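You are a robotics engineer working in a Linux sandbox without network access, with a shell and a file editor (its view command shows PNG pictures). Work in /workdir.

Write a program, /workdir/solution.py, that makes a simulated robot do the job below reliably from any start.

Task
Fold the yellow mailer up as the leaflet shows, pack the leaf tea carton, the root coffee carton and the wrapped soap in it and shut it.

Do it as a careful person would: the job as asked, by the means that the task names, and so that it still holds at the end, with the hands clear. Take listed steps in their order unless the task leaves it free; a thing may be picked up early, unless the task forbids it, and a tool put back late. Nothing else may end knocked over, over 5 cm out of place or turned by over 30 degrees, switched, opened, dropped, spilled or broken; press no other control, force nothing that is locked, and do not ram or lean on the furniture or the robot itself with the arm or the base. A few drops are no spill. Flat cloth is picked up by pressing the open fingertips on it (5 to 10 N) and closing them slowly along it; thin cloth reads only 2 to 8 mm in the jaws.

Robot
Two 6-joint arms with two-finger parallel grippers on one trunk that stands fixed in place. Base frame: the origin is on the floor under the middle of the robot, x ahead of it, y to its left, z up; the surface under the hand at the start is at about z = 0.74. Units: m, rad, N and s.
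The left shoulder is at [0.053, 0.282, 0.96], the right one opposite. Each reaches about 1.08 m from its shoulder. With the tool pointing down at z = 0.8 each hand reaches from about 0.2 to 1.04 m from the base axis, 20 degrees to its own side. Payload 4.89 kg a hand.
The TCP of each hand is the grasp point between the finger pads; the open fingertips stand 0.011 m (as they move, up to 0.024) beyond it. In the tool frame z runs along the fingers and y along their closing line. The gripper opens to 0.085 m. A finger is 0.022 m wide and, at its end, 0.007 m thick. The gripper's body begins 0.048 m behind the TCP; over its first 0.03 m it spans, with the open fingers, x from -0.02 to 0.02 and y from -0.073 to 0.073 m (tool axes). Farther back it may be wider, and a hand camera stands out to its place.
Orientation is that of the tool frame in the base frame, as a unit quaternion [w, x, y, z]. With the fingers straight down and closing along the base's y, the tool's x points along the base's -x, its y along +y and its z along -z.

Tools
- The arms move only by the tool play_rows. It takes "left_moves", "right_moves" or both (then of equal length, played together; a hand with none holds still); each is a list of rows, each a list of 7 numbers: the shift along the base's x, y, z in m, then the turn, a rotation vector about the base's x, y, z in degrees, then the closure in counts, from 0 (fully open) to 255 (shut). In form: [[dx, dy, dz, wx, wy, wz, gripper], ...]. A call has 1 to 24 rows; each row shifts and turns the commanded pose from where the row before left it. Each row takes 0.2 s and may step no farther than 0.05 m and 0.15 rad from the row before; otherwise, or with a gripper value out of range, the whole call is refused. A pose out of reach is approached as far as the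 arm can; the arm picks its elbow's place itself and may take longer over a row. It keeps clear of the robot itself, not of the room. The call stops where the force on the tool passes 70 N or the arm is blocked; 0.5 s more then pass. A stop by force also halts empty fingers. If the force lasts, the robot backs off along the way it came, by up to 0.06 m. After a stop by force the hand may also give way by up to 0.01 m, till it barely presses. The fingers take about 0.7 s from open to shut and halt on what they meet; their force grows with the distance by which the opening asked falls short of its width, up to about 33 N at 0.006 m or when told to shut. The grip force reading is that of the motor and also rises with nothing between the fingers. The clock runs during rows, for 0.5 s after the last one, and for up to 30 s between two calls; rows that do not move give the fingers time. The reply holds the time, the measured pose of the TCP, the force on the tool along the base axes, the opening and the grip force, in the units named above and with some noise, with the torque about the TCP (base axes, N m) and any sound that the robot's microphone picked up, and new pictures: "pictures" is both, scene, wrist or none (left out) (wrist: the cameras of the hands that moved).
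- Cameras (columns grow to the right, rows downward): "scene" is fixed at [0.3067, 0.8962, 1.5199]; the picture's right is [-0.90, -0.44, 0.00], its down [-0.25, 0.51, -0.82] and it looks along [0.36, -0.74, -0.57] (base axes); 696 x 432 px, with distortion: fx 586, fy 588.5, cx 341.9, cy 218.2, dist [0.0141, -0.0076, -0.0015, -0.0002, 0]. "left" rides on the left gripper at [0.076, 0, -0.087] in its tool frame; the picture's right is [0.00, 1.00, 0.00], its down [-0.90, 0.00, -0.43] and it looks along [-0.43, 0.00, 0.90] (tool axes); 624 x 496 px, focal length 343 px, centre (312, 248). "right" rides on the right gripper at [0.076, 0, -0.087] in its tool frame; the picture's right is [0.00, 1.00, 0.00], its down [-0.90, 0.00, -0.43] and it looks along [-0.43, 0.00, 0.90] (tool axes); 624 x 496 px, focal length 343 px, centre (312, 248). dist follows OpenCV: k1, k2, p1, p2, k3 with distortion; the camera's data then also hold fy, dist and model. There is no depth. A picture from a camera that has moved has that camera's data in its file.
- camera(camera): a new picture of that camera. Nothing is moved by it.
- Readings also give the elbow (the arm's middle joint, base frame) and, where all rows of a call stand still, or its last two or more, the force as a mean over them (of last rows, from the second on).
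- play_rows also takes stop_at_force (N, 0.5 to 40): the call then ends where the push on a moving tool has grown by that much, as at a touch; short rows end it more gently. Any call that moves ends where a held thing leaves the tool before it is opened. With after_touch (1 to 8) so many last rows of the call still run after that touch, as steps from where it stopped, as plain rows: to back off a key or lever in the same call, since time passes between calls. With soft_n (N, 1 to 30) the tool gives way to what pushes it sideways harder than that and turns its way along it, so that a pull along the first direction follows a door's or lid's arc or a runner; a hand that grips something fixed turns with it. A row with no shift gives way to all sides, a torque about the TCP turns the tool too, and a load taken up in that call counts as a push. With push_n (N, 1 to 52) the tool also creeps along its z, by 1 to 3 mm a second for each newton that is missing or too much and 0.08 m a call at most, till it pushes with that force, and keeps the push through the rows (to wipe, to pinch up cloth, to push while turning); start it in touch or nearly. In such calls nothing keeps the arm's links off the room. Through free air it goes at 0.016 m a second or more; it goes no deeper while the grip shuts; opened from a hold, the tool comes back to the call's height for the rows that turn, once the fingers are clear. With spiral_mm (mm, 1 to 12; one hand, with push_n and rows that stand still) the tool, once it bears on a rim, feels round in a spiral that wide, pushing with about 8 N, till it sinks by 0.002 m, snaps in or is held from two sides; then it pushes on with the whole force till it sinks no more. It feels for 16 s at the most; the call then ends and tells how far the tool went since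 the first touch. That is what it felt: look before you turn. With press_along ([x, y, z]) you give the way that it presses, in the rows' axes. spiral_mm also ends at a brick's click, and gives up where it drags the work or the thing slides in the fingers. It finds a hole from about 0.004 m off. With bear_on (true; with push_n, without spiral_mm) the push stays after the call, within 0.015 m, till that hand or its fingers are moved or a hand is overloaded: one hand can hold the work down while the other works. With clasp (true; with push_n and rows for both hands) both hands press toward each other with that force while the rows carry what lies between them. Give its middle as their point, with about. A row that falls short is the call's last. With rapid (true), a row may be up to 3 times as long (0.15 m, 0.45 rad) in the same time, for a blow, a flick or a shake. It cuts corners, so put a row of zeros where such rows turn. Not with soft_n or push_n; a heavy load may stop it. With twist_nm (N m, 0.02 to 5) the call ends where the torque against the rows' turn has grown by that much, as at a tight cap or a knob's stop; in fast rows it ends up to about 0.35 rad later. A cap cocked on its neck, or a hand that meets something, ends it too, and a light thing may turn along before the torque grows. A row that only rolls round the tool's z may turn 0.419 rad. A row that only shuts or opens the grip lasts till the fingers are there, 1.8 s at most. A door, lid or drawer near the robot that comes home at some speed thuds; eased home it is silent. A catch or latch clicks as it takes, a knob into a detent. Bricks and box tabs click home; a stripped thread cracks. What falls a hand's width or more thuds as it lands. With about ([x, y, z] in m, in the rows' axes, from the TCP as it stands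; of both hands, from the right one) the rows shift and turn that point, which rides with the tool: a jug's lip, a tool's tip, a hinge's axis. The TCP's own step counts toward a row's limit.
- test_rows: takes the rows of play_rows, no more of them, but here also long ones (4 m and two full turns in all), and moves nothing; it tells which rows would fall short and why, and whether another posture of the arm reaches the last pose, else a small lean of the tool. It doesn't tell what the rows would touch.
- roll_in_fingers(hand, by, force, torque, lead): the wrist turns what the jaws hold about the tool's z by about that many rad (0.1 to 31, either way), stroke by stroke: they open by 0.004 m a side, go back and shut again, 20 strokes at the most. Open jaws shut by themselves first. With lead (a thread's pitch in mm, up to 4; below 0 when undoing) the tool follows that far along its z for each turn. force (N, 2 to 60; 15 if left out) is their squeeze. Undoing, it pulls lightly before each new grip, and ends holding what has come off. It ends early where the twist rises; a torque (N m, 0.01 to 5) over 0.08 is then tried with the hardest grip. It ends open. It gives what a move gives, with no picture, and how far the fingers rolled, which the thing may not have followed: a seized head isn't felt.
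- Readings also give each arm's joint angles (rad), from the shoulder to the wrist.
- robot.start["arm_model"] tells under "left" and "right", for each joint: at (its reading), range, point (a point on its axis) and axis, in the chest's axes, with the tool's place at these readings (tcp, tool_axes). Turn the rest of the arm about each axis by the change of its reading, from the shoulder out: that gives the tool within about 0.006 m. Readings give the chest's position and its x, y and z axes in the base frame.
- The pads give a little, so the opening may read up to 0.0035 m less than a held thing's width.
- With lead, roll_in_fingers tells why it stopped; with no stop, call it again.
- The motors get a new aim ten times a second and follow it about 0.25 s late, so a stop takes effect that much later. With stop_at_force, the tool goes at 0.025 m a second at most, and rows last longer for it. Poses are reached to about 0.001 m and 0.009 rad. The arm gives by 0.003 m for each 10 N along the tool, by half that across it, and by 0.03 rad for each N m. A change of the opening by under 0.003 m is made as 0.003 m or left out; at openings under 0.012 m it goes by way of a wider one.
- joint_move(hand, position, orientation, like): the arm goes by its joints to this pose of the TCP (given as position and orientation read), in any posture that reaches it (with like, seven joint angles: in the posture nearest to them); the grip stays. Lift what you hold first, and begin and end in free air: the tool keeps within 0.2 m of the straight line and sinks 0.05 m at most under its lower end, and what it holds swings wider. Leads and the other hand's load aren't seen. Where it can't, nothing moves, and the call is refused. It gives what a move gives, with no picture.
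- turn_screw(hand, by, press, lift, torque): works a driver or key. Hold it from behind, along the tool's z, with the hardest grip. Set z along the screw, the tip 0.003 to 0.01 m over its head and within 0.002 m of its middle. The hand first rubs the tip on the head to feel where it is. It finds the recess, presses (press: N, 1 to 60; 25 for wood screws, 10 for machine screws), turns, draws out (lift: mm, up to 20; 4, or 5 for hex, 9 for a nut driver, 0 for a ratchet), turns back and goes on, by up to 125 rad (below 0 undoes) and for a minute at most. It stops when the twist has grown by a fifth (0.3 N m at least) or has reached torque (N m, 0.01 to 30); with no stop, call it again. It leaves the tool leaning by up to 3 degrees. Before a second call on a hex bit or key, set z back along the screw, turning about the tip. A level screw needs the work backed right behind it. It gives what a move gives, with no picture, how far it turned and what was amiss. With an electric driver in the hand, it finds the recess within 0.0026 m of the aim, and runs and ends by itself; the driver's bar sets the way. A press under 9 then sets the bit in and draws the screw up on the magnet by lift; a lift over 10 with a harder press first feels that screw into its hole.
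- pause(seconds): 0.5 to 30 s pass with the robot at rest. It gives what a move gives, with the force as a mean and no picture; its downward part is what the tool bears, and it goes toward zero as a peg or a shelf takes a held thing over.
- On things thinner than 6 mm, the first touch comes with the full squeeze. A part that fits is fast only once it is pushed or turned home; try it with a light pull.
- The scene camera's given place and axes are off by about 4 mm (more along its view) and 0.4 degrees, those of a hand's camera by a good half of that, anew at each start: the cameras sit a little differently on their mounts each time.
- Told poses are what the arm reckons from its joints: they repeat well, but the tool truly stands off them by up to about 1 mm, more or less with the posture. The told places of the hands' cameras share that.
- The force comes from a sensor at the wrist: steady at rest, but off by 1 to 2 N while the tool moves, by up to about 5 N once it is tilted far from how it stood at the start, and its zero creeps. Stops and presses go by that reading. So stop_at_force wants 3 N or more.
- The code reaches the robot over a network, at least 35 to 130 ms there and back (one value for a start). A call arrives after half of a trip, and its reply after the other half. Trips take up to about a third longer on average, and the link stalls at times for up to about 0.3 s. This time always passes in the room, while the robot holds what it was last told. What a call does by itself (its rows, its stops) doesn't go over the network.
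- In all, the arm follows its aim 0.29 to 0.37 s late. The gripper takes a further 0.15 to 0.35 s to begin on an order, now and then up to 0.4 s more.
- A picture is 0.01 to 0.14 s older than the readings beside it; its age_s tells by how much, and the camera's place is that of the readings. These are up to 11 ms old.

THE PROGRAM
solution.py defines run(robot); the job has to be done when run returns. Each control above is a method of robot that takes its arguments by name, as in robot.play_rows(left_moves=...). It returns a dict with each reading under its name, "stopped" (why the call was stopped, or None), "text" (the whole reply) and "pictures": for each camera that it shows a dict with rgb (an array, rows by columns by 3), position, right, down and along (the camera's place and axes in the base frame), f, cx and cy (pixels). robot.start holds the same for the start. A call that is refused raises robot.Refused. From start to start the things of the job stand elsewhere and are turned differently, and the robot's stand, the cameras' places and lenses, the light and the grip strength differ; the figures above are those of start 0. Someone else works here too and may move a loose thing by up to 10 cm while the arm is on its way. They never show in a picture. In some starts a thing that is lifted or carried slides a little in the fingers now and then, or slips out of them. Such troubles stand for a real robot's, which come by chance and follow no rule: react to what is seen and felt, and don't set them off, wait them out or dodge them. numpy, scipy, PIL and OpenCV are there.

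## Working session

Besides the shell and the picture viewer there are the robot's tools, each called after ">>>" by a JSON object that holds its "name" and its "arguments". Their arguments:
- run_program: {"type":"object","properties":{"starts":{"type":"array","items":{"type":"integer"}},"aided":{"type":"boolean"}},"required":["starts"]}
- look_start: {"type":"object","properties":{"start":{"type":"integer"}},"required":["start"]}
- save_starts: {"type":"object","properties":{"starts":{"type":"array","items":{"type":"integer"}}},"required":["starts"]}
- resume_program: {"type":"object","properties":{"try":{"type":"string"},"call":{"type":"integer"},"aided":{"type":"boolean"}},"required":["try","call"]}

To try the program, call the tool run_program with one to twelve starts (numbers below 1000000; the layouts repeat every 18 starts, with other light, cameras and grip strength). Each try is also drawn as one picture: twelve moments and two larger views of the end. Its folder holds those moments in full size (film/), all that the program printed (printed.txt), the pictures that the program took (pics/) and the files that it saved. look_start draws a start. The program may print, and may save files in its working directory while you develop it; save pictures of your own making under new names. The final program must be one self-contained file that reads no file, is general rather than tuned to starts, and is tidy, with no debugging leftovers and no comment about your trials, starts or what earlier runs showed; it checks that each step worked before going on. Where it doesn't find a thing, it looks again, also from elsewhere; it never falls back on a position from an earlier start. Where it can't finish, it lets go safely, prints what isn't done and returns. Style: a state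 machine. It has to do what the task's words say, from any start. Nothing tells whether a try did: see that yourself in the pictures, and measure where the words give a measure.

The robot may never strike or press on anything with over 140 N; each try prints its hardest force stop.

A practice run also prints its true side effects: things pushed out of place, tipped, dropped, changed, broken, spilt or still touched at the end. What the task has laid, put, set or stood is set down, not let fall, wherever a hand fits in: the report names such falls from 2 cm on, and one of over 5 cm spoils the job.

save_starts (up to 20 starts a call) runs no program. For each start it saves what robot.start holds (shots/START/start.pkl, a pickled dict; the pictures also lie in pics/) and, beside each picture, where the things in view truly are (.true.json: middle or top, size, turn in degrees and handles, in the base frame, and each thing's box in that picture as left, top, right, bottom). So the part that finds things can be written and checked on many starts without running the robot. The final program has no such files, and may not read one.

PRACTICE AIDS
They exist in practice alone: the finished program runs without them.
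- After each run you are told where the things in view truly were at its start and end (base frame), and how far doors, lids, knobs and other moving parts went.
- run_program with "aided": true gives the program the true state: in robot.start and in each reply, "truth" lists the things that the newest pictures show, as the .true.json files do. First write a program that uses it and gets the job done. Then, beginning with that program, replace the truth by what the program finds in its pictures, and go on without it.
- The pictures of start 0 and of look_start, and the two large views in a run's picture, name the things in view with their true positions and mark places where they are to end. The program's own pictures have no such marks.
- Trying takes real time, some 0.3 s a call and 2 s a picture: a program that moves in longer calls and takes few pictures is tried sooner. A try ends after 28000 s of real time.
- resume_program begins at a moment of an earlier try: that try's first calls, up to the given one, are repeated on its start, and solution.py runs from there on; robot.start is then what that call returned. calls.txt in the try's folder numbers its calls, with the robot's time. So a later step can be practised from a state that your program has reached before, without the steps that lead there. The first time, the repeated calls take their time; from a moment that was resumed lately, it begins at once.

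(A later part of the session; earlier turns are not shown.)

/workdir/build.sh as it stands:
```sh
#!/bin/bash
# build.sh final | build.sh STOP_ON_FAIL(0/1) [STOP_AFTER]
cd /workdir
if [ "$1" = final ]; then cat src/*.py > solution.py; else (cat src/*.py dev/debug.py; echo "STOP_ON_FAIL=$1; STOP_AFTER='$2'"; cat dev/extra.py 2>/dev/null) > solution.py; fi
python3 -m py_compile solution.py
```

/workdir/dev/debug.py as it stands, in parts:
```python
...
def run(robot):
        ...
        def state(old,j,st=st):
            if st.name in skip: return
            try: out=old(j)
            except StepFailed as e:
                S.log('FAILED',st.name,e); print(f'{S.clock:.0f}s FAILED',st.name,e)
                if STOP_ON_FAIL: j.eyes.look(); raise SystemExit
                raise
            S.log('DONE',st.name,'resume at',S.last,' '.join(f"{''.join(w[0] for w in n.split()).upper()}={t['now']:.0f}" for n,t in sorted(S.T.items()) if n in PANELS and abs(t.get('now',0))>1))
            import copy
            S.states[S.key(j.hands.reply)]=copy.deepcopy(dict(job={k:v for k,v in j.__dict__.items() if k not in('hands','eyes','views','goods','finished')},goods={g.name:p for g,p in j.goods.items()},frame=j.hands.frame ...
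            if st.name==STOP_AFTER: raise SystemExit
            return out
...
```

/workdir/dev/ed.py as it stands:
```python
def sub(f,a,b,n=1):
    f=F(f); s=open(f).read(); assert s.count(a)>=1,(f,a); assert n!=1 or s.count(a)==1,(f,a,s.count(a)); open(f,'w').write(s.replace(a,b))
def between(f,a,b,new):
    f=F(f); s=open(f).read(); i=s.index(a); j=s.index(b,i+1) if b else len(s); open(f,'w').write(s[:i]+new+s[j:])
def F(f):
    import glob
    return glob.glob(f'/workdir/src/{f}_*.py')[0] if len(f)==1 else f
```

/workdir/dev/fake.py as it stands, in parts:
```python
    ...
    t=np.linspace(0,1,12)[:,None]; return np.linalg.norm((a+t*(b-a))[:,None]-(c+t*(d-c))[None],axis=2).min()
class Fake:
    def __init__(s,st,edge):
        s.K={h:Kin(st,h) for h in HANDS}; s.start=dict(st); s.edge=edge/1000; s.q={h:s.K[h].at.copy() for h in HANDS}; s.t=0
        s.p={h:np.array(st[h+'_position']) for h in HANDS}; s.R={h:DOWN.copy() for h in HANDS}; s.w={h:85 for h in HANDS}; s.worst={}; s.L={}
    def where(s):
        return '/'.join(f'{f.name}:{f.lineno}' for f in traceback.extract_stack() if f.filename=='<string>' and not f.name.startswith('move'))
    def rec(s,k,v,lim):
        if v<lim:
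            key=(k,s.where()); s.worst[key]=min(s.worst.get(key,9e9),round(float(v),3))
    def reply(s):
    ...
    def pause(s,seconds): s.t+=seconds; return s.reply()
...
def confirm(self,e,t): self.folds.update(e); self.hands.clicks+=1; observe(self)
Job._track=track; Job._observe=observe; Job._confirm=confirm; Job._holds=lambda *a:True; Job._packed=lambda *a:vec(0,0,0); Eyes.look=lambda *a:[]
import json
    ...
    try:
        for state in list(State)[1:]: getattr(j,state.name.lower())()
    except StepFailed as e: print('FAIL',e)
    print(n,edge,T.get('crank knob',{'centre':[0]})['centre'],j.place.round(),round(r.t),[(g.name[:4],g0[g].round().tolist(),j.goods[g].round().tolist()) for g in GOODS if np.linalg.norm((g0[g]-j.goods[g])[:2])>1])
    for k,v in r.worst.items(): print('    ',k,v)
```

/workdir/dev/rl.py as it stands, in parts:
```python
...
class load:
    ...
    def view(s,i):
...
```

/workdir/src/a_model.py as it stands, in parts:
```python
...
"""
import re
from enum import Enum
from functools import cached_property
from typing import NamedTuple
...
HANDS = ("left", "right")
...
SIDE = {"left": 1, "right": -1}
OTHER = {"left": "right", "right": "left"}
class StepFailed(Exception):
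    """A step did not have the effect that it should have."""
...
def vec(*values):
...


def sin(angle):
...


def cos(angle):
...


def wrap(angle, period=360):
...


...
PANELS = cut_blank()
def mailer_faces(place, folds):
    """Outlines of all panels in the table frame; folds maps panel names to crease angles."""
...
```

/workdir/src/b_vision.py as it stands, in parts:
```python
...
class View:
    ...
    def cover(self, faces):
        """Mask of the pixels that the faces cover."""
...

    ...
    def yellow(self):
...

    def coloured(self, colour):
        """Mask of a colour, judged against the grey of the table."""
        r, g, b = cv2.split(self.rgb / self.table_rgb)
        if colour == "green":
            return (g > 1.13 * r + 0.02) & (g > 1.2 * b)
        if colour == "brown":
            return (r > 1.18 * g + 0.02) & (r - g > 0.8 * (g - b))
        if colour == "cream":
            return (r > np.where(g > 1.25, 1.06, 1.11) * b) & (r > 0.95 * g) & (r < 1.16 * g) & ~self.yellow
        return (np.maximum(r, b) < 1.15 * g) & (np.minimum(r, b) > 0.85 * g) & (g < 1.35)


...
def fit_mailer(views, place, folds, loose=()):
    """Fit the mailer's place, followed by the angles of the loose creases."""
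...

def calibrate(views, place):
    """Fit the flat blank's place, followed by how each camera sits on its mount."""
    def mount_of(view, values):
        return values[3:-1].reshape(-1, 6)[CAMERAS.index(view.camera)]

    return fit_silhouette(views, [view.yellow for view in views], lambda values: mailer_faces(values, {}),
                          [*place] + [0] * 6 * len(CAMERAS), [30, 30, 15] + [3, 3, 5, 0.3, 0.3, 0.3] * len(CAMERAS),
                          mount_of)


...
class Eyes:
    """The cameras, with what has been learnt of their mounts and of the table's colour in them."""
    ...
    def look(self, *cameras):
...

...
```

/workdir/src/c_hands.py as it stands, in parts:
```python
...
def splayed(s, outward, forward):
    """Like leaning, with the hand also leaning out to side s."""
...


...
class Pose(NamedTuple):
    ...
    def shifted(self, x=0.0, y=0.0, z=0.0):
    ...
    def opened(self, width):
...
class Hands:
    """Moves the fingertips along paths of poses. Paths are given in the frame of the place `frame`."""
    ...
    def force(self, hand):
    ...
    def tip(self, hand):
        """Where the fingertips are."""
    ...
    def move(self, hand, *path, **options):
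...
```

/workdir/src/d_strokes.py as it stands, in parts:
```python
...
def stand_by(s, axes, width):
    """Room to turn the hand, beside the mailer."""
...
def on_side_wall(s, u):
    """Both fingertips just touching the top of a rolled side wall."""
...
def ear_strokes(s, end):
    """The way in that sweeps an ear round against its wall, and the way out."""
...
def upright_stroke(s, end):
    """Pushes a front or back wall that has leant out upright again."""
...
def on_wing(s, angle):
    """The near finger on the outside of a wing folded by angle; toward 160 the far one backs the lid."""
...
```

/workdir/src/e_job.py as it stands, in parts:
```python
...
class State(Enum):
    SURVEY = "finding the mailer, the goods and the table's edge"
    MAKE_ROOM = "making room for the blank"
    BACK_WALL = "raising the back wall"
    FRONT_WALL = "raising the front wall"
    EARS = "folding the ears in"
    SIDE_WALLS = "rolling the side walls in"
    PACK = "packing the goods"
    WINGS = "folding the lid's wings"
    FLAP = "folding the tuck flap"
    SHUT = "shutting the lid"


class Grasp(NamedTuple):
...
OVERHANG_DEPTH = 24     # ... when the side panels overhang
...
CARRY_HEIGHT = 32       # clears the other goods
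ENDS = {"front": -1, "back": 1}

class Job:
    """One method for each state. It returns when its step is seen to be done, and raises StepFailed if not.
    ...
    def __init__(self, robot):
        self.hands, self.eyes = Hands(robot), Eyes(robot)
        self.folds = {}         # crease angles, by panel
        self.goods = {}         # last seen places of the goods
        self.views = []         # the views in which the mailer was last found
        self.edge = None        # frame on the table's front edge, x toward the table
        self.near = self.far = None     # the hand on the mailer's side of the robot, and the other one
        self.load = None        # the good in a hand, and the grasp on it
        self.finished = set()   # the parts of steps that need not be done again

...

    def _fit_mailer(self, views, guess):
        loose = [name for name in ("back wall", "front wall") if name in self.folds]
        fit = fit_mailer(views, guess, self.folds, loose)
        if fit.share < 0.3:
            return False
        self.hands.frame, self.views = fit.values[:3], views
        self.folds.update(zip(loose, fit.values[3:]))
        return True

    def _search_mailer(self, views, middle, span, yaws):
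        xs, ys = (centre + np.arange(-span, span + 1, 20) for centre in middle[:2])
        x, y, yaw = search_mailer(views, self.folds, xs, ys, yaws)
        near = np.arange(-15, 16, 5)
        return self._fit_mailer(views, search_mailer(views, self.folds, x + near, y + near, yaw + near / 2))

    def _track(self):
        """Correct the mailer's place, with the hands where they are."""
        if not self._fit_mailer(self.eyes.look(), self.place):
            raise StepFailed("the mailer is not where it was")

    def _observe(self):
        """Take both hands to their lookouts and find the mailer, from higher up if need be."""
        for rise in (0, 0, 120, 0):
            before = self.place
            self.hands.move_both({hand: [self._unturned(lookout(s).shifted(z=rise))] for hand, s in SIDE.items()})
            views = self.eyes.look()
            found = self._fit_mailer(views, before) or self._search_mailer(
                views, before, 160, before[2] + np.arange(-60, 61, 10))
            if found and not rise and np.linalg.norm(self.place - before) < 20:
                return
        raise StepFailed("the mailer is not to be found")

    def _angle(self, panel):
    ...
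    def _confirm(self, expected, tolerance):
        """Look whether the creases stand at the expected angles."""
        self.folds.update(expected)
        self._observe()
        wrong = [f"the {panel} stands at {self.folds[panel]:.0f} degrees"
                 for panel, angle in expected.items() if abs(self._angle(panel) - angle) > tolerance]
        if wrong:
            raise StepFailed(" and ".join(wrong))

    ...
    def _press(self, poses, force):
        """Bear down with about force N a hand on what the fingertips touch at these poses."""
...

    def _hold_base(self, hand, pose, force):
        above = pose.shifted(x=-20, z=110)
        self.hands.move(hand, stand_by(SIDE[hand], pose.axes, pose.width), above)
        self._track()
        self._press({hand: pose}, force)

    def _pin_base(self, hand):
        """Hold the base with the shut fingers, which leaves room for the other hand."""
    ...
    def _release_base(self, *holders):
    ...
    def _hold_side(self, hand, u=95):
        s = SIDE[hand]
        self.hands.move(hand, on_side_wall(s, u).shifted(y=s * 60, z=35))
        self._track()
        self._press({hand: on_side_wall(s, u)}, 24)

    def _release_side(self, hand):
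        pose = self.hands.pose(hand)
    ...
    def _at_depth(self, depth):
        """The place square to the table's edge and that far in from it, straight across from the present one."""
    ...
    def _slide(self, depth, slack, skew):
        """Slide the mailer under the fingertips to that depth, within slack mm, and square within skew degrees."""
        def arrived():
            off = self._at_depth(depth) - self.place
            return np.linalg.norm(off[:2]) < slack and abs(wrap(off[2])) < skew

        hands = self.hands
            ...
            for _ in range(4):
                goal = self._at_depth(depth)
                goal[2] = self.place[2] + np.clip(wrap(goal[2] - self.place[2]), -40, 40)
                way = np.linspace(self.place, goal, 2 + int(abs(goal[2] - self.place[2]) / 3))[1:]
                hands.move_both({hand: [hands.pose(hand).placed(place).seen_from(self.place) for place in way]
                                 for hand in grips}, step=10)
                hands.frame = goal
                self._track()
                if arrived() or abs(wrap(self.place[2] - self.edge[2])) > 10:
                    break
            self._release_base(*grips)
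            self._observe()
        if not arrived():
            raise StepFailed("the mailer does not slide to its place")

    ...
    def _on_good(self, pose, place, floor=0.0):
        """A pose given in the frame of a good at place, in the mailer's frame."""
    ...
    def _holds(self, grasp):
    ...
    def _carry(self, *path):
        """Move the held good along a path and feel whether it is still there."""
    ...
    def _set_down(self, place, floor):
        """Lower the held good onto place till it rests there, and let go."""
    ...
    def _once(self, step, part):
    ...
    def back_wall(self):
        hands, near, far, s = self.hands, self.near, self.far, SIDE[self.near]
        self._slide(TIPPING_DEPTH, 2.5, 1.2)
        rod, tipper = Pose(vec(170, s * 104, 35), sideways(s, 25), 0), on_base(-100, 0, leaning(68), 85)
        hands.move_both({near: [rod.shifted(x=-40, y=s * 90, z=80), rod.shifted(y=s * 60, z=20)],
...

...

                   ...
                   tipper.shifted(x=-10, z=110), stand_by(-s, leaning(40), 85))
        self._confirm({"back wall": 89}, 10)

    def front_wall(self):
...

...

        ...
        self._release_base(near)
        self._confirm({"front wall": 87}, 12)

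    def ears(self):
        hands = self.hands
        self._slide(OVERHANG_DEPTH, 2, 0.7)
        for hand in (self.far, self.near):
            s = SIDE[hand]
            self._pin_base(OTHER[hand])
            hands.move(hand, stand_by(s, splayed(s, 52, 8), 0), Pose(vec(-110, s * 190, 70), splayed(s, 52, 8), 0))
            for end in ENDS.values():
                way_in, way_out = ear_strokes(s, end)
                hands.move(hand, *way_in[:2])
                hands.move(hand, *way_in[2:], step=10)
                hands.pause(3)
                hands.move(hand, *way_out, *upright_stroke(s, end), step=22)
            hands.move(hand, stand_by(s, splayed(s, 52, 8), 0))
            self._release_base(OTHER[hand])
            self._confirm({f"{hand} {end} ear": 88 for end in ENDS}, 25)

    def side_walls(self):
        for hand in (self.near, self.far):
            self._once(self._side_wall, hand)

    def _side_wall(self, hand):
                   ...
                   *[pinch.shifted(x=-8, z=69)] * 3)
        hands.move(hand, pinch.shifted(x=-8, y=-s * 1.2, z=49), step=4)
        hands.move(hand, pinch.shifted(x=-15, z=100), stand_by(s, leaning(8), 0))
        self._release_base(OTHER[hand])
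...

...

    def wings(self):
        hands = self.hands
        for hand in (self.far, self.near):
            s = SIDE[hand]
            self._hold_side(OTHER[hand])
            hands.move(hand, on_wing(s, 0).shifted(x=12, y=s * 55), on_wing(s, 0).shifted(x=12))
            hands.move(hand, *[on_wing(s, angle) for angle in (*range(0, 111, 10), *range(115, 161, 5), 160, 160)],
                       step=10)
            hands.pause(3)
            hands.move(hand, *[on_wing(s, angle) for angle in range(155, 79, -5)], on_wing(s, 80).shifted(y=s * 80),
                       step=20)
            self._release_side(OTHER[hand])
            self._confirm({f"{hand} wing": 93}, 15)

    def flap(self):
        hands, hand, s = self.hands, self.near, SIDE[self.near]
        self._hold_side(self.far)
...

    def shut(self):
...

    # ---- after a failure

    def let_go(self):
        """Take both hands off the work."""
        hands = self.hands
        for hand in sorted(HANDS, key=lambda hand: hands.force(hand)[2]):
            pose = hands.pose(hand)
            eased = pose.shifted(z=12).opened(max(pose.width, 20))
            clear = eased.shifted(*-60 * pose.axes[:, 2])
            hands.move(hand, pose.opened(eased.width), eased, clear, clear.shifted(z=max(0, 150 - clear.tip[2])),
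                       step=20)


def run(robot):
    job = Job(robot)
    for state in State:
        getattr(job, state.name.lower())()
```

```bash
cd /workdir && cat > tmp/t.py <<'E'
exec(open('dev/rl.py').read())
rng=np.random.default_rng(0)
R=load('34_18')
for f in [f for f in R.fits if f[0]=='fit'][1::3]:
    V=[R.view(i) for i in f[2]]; out=[]
    ref=fit_mailer(V,f[3],f[4],f[5])
    for d in (10,20,35,60,100):
        a=rng.uniform(0,360); g=f[6]+vec(d*cos(a),d*sin(a),rng.uniform(-1,1)*d/5)
        r=fit_mailer(V,g,f[4],f[5]); e=np.linalg.norm(r.values[:3]-ref.values[:3]); out.append('ok' if e<1.5 else f'{e:.0f}mm/{r.share:.2f}')
    print(f[1][-40:],f'{ref.share:.2f}',out)
E
time python3 tmp/t.py
```

```text
survey/_observe 0.91 ['ok', 'ok', 'ok', '48mm/0.11', '99mm/0.09']
back_wall/_slide/_track 0.59 ['ok', 'ok', '29mm/0.19', '62mm/0.10', '98mm/0.03']
back_wall/_track 0.93 ['ok', 'ok', 'ok', '51mm/0.33', '94mm/0.18']
front_wall/_confirm/_observe 0.70 ['ok', 'ok', '7mm/0.35', '50mm/0.13', '116mm/0.17']
ears/_slide/_track 0.61 ['2mm/0.57', '11mm/0.47', '30mm/0.24', '59mm/0.37', '106mm/0.16']
ears/_confirm/_observe 0.80 ['ok', 'ok', 'ok', '58mm/0.08', '102mm/0.22']
ide_walls/_once/_side_wall/_slide/_track 0.85 ['ok', 'ok', '16mm/0.68', '50mm/0.56', '97mm/0.06']
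e/_side_wall/_pin_base/_hold_base/_track 0.82 ['ok', 'ok', 'ok', '56mm/0.14', '113mm/0.25']
walls/_once/_side_wall/_confirm/_observe 0.92 ['ok', 'ok', 'ok', '60mm/0.18', '116mm/0.11']
pack/_slide/_observe 0.94 ['ok', 'ok', '15mm/0.34', '55mm/0.14', '99mm/0.04']
pack/_once/_pack_good/_track 0.92 ['ok', 'ok', 'ok', '47mm/0.19', '104mm/0.19']
wings/_confirm/_observe 0.90 ['ok', 'ok', 'ok', '41mm/0.25', '105mm/0.15']
flap/_hold_side/_track 0.95 ['ok', 'ok', 'ok', '62mm/0.09', '89mm/0.21']
shut/_confirm/_observe 0.98 ['ok', 'ok', 'ok', 'ok', '111mm/0.24']
real	0m8.465s
user	0m8.590s
sys	0m0.076s
```

```bash
cd /workdir && cat > tmp/t.py <<'E'
exec(open('dev/rl.py').read())
rng=np.random.default_rng(0)
def expl(V,place,folds):
    faces=mailer_faces(place,folds); a=b=0
    for v in V:
        c=cv2.dilate(v.cover(faces),np.ones((9,9),np.uint8))>0
        n,lab=cv2.connectedComponents(cv2.morphologyEx(v.yellow.astype(np.uint8),cv2.MORPH_OPEN,np.ones((3,3),np.uint8)))
        touched=np.isin(lab,np.unique(lab[c]))&(lab>0)
        a+=(touched&c).sum(); b+=touched.sum()
    return a/max(b,1)
for n in ('34_18','34_20'):
  R=load(n)
  for f in [f for f in R.fits if f[0]=='fit'][1::2]:
    V=[R.view(i) for i in f[2]]; out=[]
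    ref=fit_mailer(V,f[3],f[4],f[5])
    for d in (20,35,60,100):
        a=rng.uniform(0,360); g=f[6]+vec(d*cos(a),d*sin(a),rng.uniform(-1,1)*d/5)
        r=fit_mailer(V,g,f[4],f[5]); e=np.linalg.norm(r.values[:3]-ref.values[:3])
        if e>1.5: out.append(f'{e:.0f}/{r.share:.2f}/{expl(V,r.values[:3],f[4]):.2f}')
    print(f[1][:8],f[1][-18:],f'{ref.share:.2f}/{expl(V,ref.values[:3],f[4]):.2f}',*out)
E
time python3 tmp/t.py
```

```text
survey/_ survey/_observe 0.91/1.00 42/0.15/0.88 107/0.08/0.66
back_wal wall/_slide/_track 0.84/1.00 8/0.24/0.98 55/0.11/0.75 75/0.07/0.73
back_wal wall/_slide/_track 0.59/1.00 28/0.18/0.87 54/0.08/0.59 101/0.08/0.78
back_wal back_wall/_track 0.93/1.00 34/0.29/0.97 78/0.14/0.85
front_wa /_hold_base/_track 0.72/0.99 37/0.19/0.91 64/0.12/0.84 100/0.07/0.51
ears/_sl ears/_slide/_track 0.60/0.99 26/0.19/0.94 57/0.13/0.85 94/0.29/0.75
ears/_sl ears/_slide/_track 0.61/0.98 16/0.62/0.80 30/0.50/0.83 57/0.13/0.56 94/0.10/0.56
ears/_pi /_hold_base/_track 0.68/0.98 19/0.51/0.90 67/0.05/0.74 115/0.11/0.28
ears/_pi /_hold_base/_track 0.73/0.98 2/0.72/0.98 17/0.60/0.93 52/0.10/0.79 96/0.08/0.74
side_wal wall/_slide/_track 0.85/1.00 64/0.10/0.70 112/0.29/0.40
side_wal ll/_slide/_observe 0.87/1.00 7/0.31/0.92 55/0.08/0.47 87/0.12/0.63
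side_wal /_confirm/_observe 0.90/1.00 23/0.29/0.86 93/0.09/0.38
side_wal /_confirm/_observe 0.92/0.99 15/0.34/0.87 33/0.22/0.60 106/0.12/0.56
pack/_sl pack/_slide/_track 0.85/1.00 11/0.37/0.96 52/0.23/0.44 106/0.16/0.80
pack/_on /_pack_good/_track 0.93/1.00 35/0.37/0.76 72/0.08/0.49
pack/_on /_pack_good/_track 0.92/1.00 4/0.78/0.99 43/0.58/0.78 97/0.07/0.57
wings/_h /_hold_side/_track 0.90/1.00 17/0.49/0.79 58/0.28/0.68 81/0.33/0.49
wings/_h /_hold_side/_track 0.88/0.99 18/0.37/0.86 66/0.27/0.27 108/0.14/0.47
flap/_ho /_hold_side/_track 0.95/1.00 8/0.58/0.96 64/0.14/0.33 91/0.11/0.38
shut/_ho /_hold_side/_track 0.95/1.00 51/0.21/0.61 105/0.10/0.47
survey/_ survey/_observe 0.82/1.00 47/0.10/0.83 96/0.10/0.65
back_wal wall/_slide/_track 0.69/1.00 24/0.12/0.96 44/0.17/0.92 90/0.05/0.56
back_wal wall/_slide/_track 0.61/1.00 20/0.24/0.84 59/0.07/0.66 100/0.10/0.42
back_wal back_wall/_track 0.87/1.00 19/0.35/0.92 75/0.27/0.82
front_wa /_hold_base/_track 0.78/0.99 20/0.20/0.95 51/0.10/0.77 102/0.12/0.48
ears/_sl ears/_slide/_track 0.59/0.99 2/0.55/0.99 22/0.22/0.95 58/0.12/0.77 114/0.20/0.44
ears/_sl ears/_slide/_track 0.60/0.97 2/0.50/0.98 22/0.40/0.90 54/0.18/0.43 88/0.12/0.32
ears/_pi /_hold_base/_track 0.56/0.96 29/0.38/0.79 65/0.14/0.55 93/0.11/0.43
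ears/_pi /_hold_base/_track 0.55/0.97 26/0.42/0.84 14/0.26/0.94 62/0.27/0.78 98/0.21/0.65
side_wal /_hold_base/_track 0.80/1.00 11/0.52/0.91 47/0.39/0.83 113/0.11/0.67
side_wal /_hold_base/_track 0.81/1.00 54/0.39/0.70 107/0.07/0.72
pack/_sl pack/_slide/_track 0.80/0.99 2/0.71/0.99 8/0.41/0.95 41/0.26/0.64 124/0.31/0.78
pack/_sl ck/_slide/_observe 0.84/1.00 92/0.09/0.59
pack/_on /_pack_good/_track 0.60/1.00 12/0.27/0.94 60/0.30/0.81 92/0.35/0.24
real	0m21.321s
user	0m21.239s
sys	0m0.256s
```

```bash
cd /workdir && python3 - <<'E'
exec(open('dev/ed.py').read())
sub('b','''            return (r > np.where(g > 1.25, 1.06, 1.11) * b) & (r > 0.95 * g) & (r < 1.16 * g) & ~self.yellow''',
'''            warmth = np.interp(self.rgb[..., 1], [180, 225], [1.09, 0.95])     # glare bleaches it
            return (r > warmth * b) & (r > 0.94 * g) & (r < 1.16 * g) & ~self.yellow''')
sub('b','''def calibrate(''','''def explained(views, faces):
    """The part of the yellow on and adjoining the faces that they account for."""
    inside = total = 0
    for view in views:
        cover = cv2.dilate(view.cover(faces), np.ones((9, 9), np.uint8)) > 0
        patches, _ = ndimage.label(ndimage.binary_opening(view.yellow))
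        adjoining = np.isin(patches, patches[cover & (patches > 0)])
        inside, total = inside + np.sum(adjoining & cover), total + np.sum(adjoining)
    return inside / max(total, 1)


def calibrate(''')
between('e','    def _fit_mailer(','    def _search_mailer','''    def _fit_mailer(self, views, guess, least_share=0.4):
        loose = [name for name in ("back wall", "front wall") if name in self.folds]
        fit = fit_mailer(views, guess, self.folds, loose)
        place, folds = fit.values[:3], {**self.folds, **dict(zip(loose, fit.values[3:]))}
        if fit.share < least_share:
            return False
        self.hands.frame, self.folds, self.views = place, folds, views
        return True

''')
sub('e','''x + near, y + near, yaw + near / 2))''','''x + near, y + near, yaw + near / 2), 0.3)''')
sub('e','''        if not self._fit_mailer(self.eyes.look(), self.place):
            raise''','''        views = self.eyes.look()
        if not self._fit_mailer(views, self.place) or explained(views, mailer_faces(self.place, self.folds)) < 0.88:
            raise''')
sub('e','self._fit_mailer(views, before) or','self._fit_mailer(views, before, 0.6) or')
sub('e','''        self._press({hand: pose}, force)
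''','''        self._press({hand: pose}, force)
        self._check_hold(hand, pose)
''')
sub('e','''        self._press({hand: on_side_wall(s, u)}, 24)
''','''        self._press({hand: on_side_wall(s, u)}, 24)
        self._check_hold(hand, on_side_wall(s, u))
''')
sub('e','''    def _hold_base(''','''    def _check_hold(self, hand, pose):
        self._track()
        if np.linalg.norm(self.hands.tip(hand) - pose.tip) > 9:
            raise StepFailed(f"the {hand} hand holds the mailer in the wrong place")

    def _hold_base(''')
sub('e','''    SHUT = "shutting the lid"
''','''    SHUT = "shutting the lid"
    DONE = "done"
''')
sub('e','''        self._observe()

    def make_room''','''        self._observe()
        return State.MAKE_ROOM

    def make_room''')
for a,b in (('back_wall','BACK_WALL'),('front_wall','FRONT_WALL'),('ears','EARS'),('side_walls','SIDE_WALLS'),('_side_wall','PACK'),('wings','WINGS'),('flap','FLAP'),('shut','SHUT')):
    sub('e',f'''
    def {a}(self''',f'''        return State.{b}

    def {a}(self''')
sub('e','''
    # ---- after a failure''','''        return State.DONE

    # ---- after a failure''')
between('e','    def ears(','    def side_walls','''    def ears(self):
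        for hand in (self.far, self.near):
            self._once(self._fold_ears, hand)
        return State.SIDE_WALLS

    def _fold_ears(self, hand):
        hands, s = self.hands, SIDE[hand]
        self._slide(OVERHANG_DEPTH, 6, 4)
        self._pin_base(OTHER[hand])
        hands.move(hand, stand_by(s, splayed(s, 52, 8), 0), Pose(vec(-110, s * 190, 70), splayed(s, 52, 8), 0))
        for end in ENDS.values():
            way_in, way_out = ear_strokes(s, end)
            hands.move(hand, *way_in[:2])
            hands.move(hand, *way_in[2:], step=10)
            hands.pause(3)
            hands.move(hand, *way_out, *upright_stroke(s, end), step=22)
        hands.move(hand, stand_by(s, splayed(s, 52, 8), 0))
        self._release_base(OTHER[hand])
        self._confirm({f"{hand} {end} ear": 88 for end in ENDS}, 25)

''')
between('e','    def wings(','    def flap','''    def wings(self):
        for hand in (self.far, self.near):
            self._once(self._fold_wing, hand)
        return State.FLAP

    def _fold_wing(self, hand):
        hands, s = self.hands, SIDE[hand]
        self._hold_side(OTHER[hand])
        hands.move(hand, on_wing(s, 0).shifted(x=12, y=s * 55), on_wing(s, 0).shifted(x=12))
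        hands.move(hand, *[on_wing(s, angle) for angle in (*range(0, 111, 10), *range(115, 161, 5), 160, 160)], step=10)
        hands.pause(3)
        hands.move(hand, *[on_wing(s, angle) for angle in range(155, 79, -5)], on_wing(s, 80).shifted(y=s * 80), step=20)
        self._release_side(OTHER[hand])
        self._confirm({f"{hand} wing": 97}, 15)

''')
sub('e','''        hands.move(hand, pinch.shifted(x=-8, y=-s * 1.2, z=49), step=4)
''','''        for height in (49, 46, 43, 40):
            if hands.clicks < clicks + 2:
                hands.move(hand, pinch.shifted(x=-8, y=-s * 1.2, z=height), step=4)
''')
sub('e','''                if arrived() or abs(''','''                if arrived(2, 0.7) or abs(''')
sub('e','''        def arrived():
            off = self._at_depth(depth) - self.place
            return np.linalg.norm(off[:2]) < slack and abs(wrap(off[2])) < skew
''','''        def arrived(slack=slack, skew=skew):
            off = self._at_depth(depth) - self.place
            return np.linalg.norm(off[:2]) < slack and (abs(wrap(off[2])) < skew or len(grips) < 2)
''')
between('e','    def let_go(','','''    def let_go(self):
        """Put back what a hand holds and take both hands off the work, as far as that can be done."""
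        hands = self.hands
        if self.load and self._holds(self.load[1]):
            with suppress(StepFailed, self.refused):
                good, grasp = self.load
                back = self._on_good(grasp.pose, self.goods[good], CARRY_HEIGHT)
                self._carry(back._replace(tip=vec(hands.tip(grasp.hand)[0], back.tip[1], hands.tip(grasp.hand)[2])), back)
                self._set_down(self.goods[good], 0)
        self.load, hands.carrying = None, False
        for hand in sorted(HANDS, key=lambda hand: hands.force(hand)[2]):
            with suppress(StepFailed, self.refused):
                pose = hands.pose(hand)
                eased = pose.shifted(z=12).opened(max(pose.width, 20))
                clear = eased.shifted(*-60 * pose.axes[:, 2])
                hands.move(hand, *[pose.opened(eased.width)] * 2, eased, clear,
                           clear.shifted(z=max(0, 150 - clear.tip[2])), step=20)

    def take_stock(self):
        """Find the mailer and measure its creases anew."""
        self._observe()
        for panel in PANELS:
            if panel != "base":
                self._angle(panel)


def run(robot):
    job, state, setbacks = Job(robot), State.SURVEY, 0
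    while state is not State.DONE and setbacks < MOST_SETBACKS:
        try:
            if setbacks and state is not State.SURVEY:
                job.take_stock()
            state, setbacks = getattr(job, state.name.lower())(), 0
        except (StepFailed, robot.Refused) as trouble:
            print(f"Setback while {state.value}: {trouble}.")
            setbacks += 1
            job.let_go()
    undone = [step.value for step in list(State)[list(State).index(state):-1]]
    print(f"Not done: {'; '.join(undone)}." if undone else "The mailer is folded, packed and shut.")
''')
sub('e','''        self.hands, self.eyes = Hands(robot), Eyes(robot)''','''        self.hands, self.eyes, self.refused = Hands(robot), Eyes(robot), robot.Refused''')
sub('e','''ENDS = {"front"''','''MOST_SETBACKS = 6       # in one state
ENDS = {"front"''')
sub('a','import re\n','import re\nfrom contextlib import suppress\n')
sub('e','{"back wall": 89}, 10','{"back wall": 89}, 14'); sub('e','{"front wall": 87}, 12','{"front wall": 87}, 15')
sub('dev/debug.py',"if st.name in skip: return","if st.name in skip: return list(State)[list(State).index(st)+1]")
sub('dev/debug.py',"; print(f'{S.clock:.0f}s FAILED',st.name,e)","")
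sub('dev/fake.py',"list(State)[1:]","list(State)[1:-1]"); sub('dev/fake.py',"class Fake:","class Fake:\n    Refused=KeyError")
sub('dev/fake.py',"Job._track=track;","Job._track=track; Job._check_hold=lambda *a:None;")
s=open('dev/fake.py').read(); i=s.index("    print(n,edge"); j=s.index("\n",i); open('dev/fake.py','w').write(s[:i]+"    print(n,round(r.t),end='; ')"+s[j:])
E
echo "MOST_SETBACKS=3" > dev/extra.py; python3 dev/fake.py 0 2; ./build.sh 0
```

```text
0 512; 2 532;      ('left limit2', 'side_walls:1112/_once:1001/_side_wall:1120') 0.221
```

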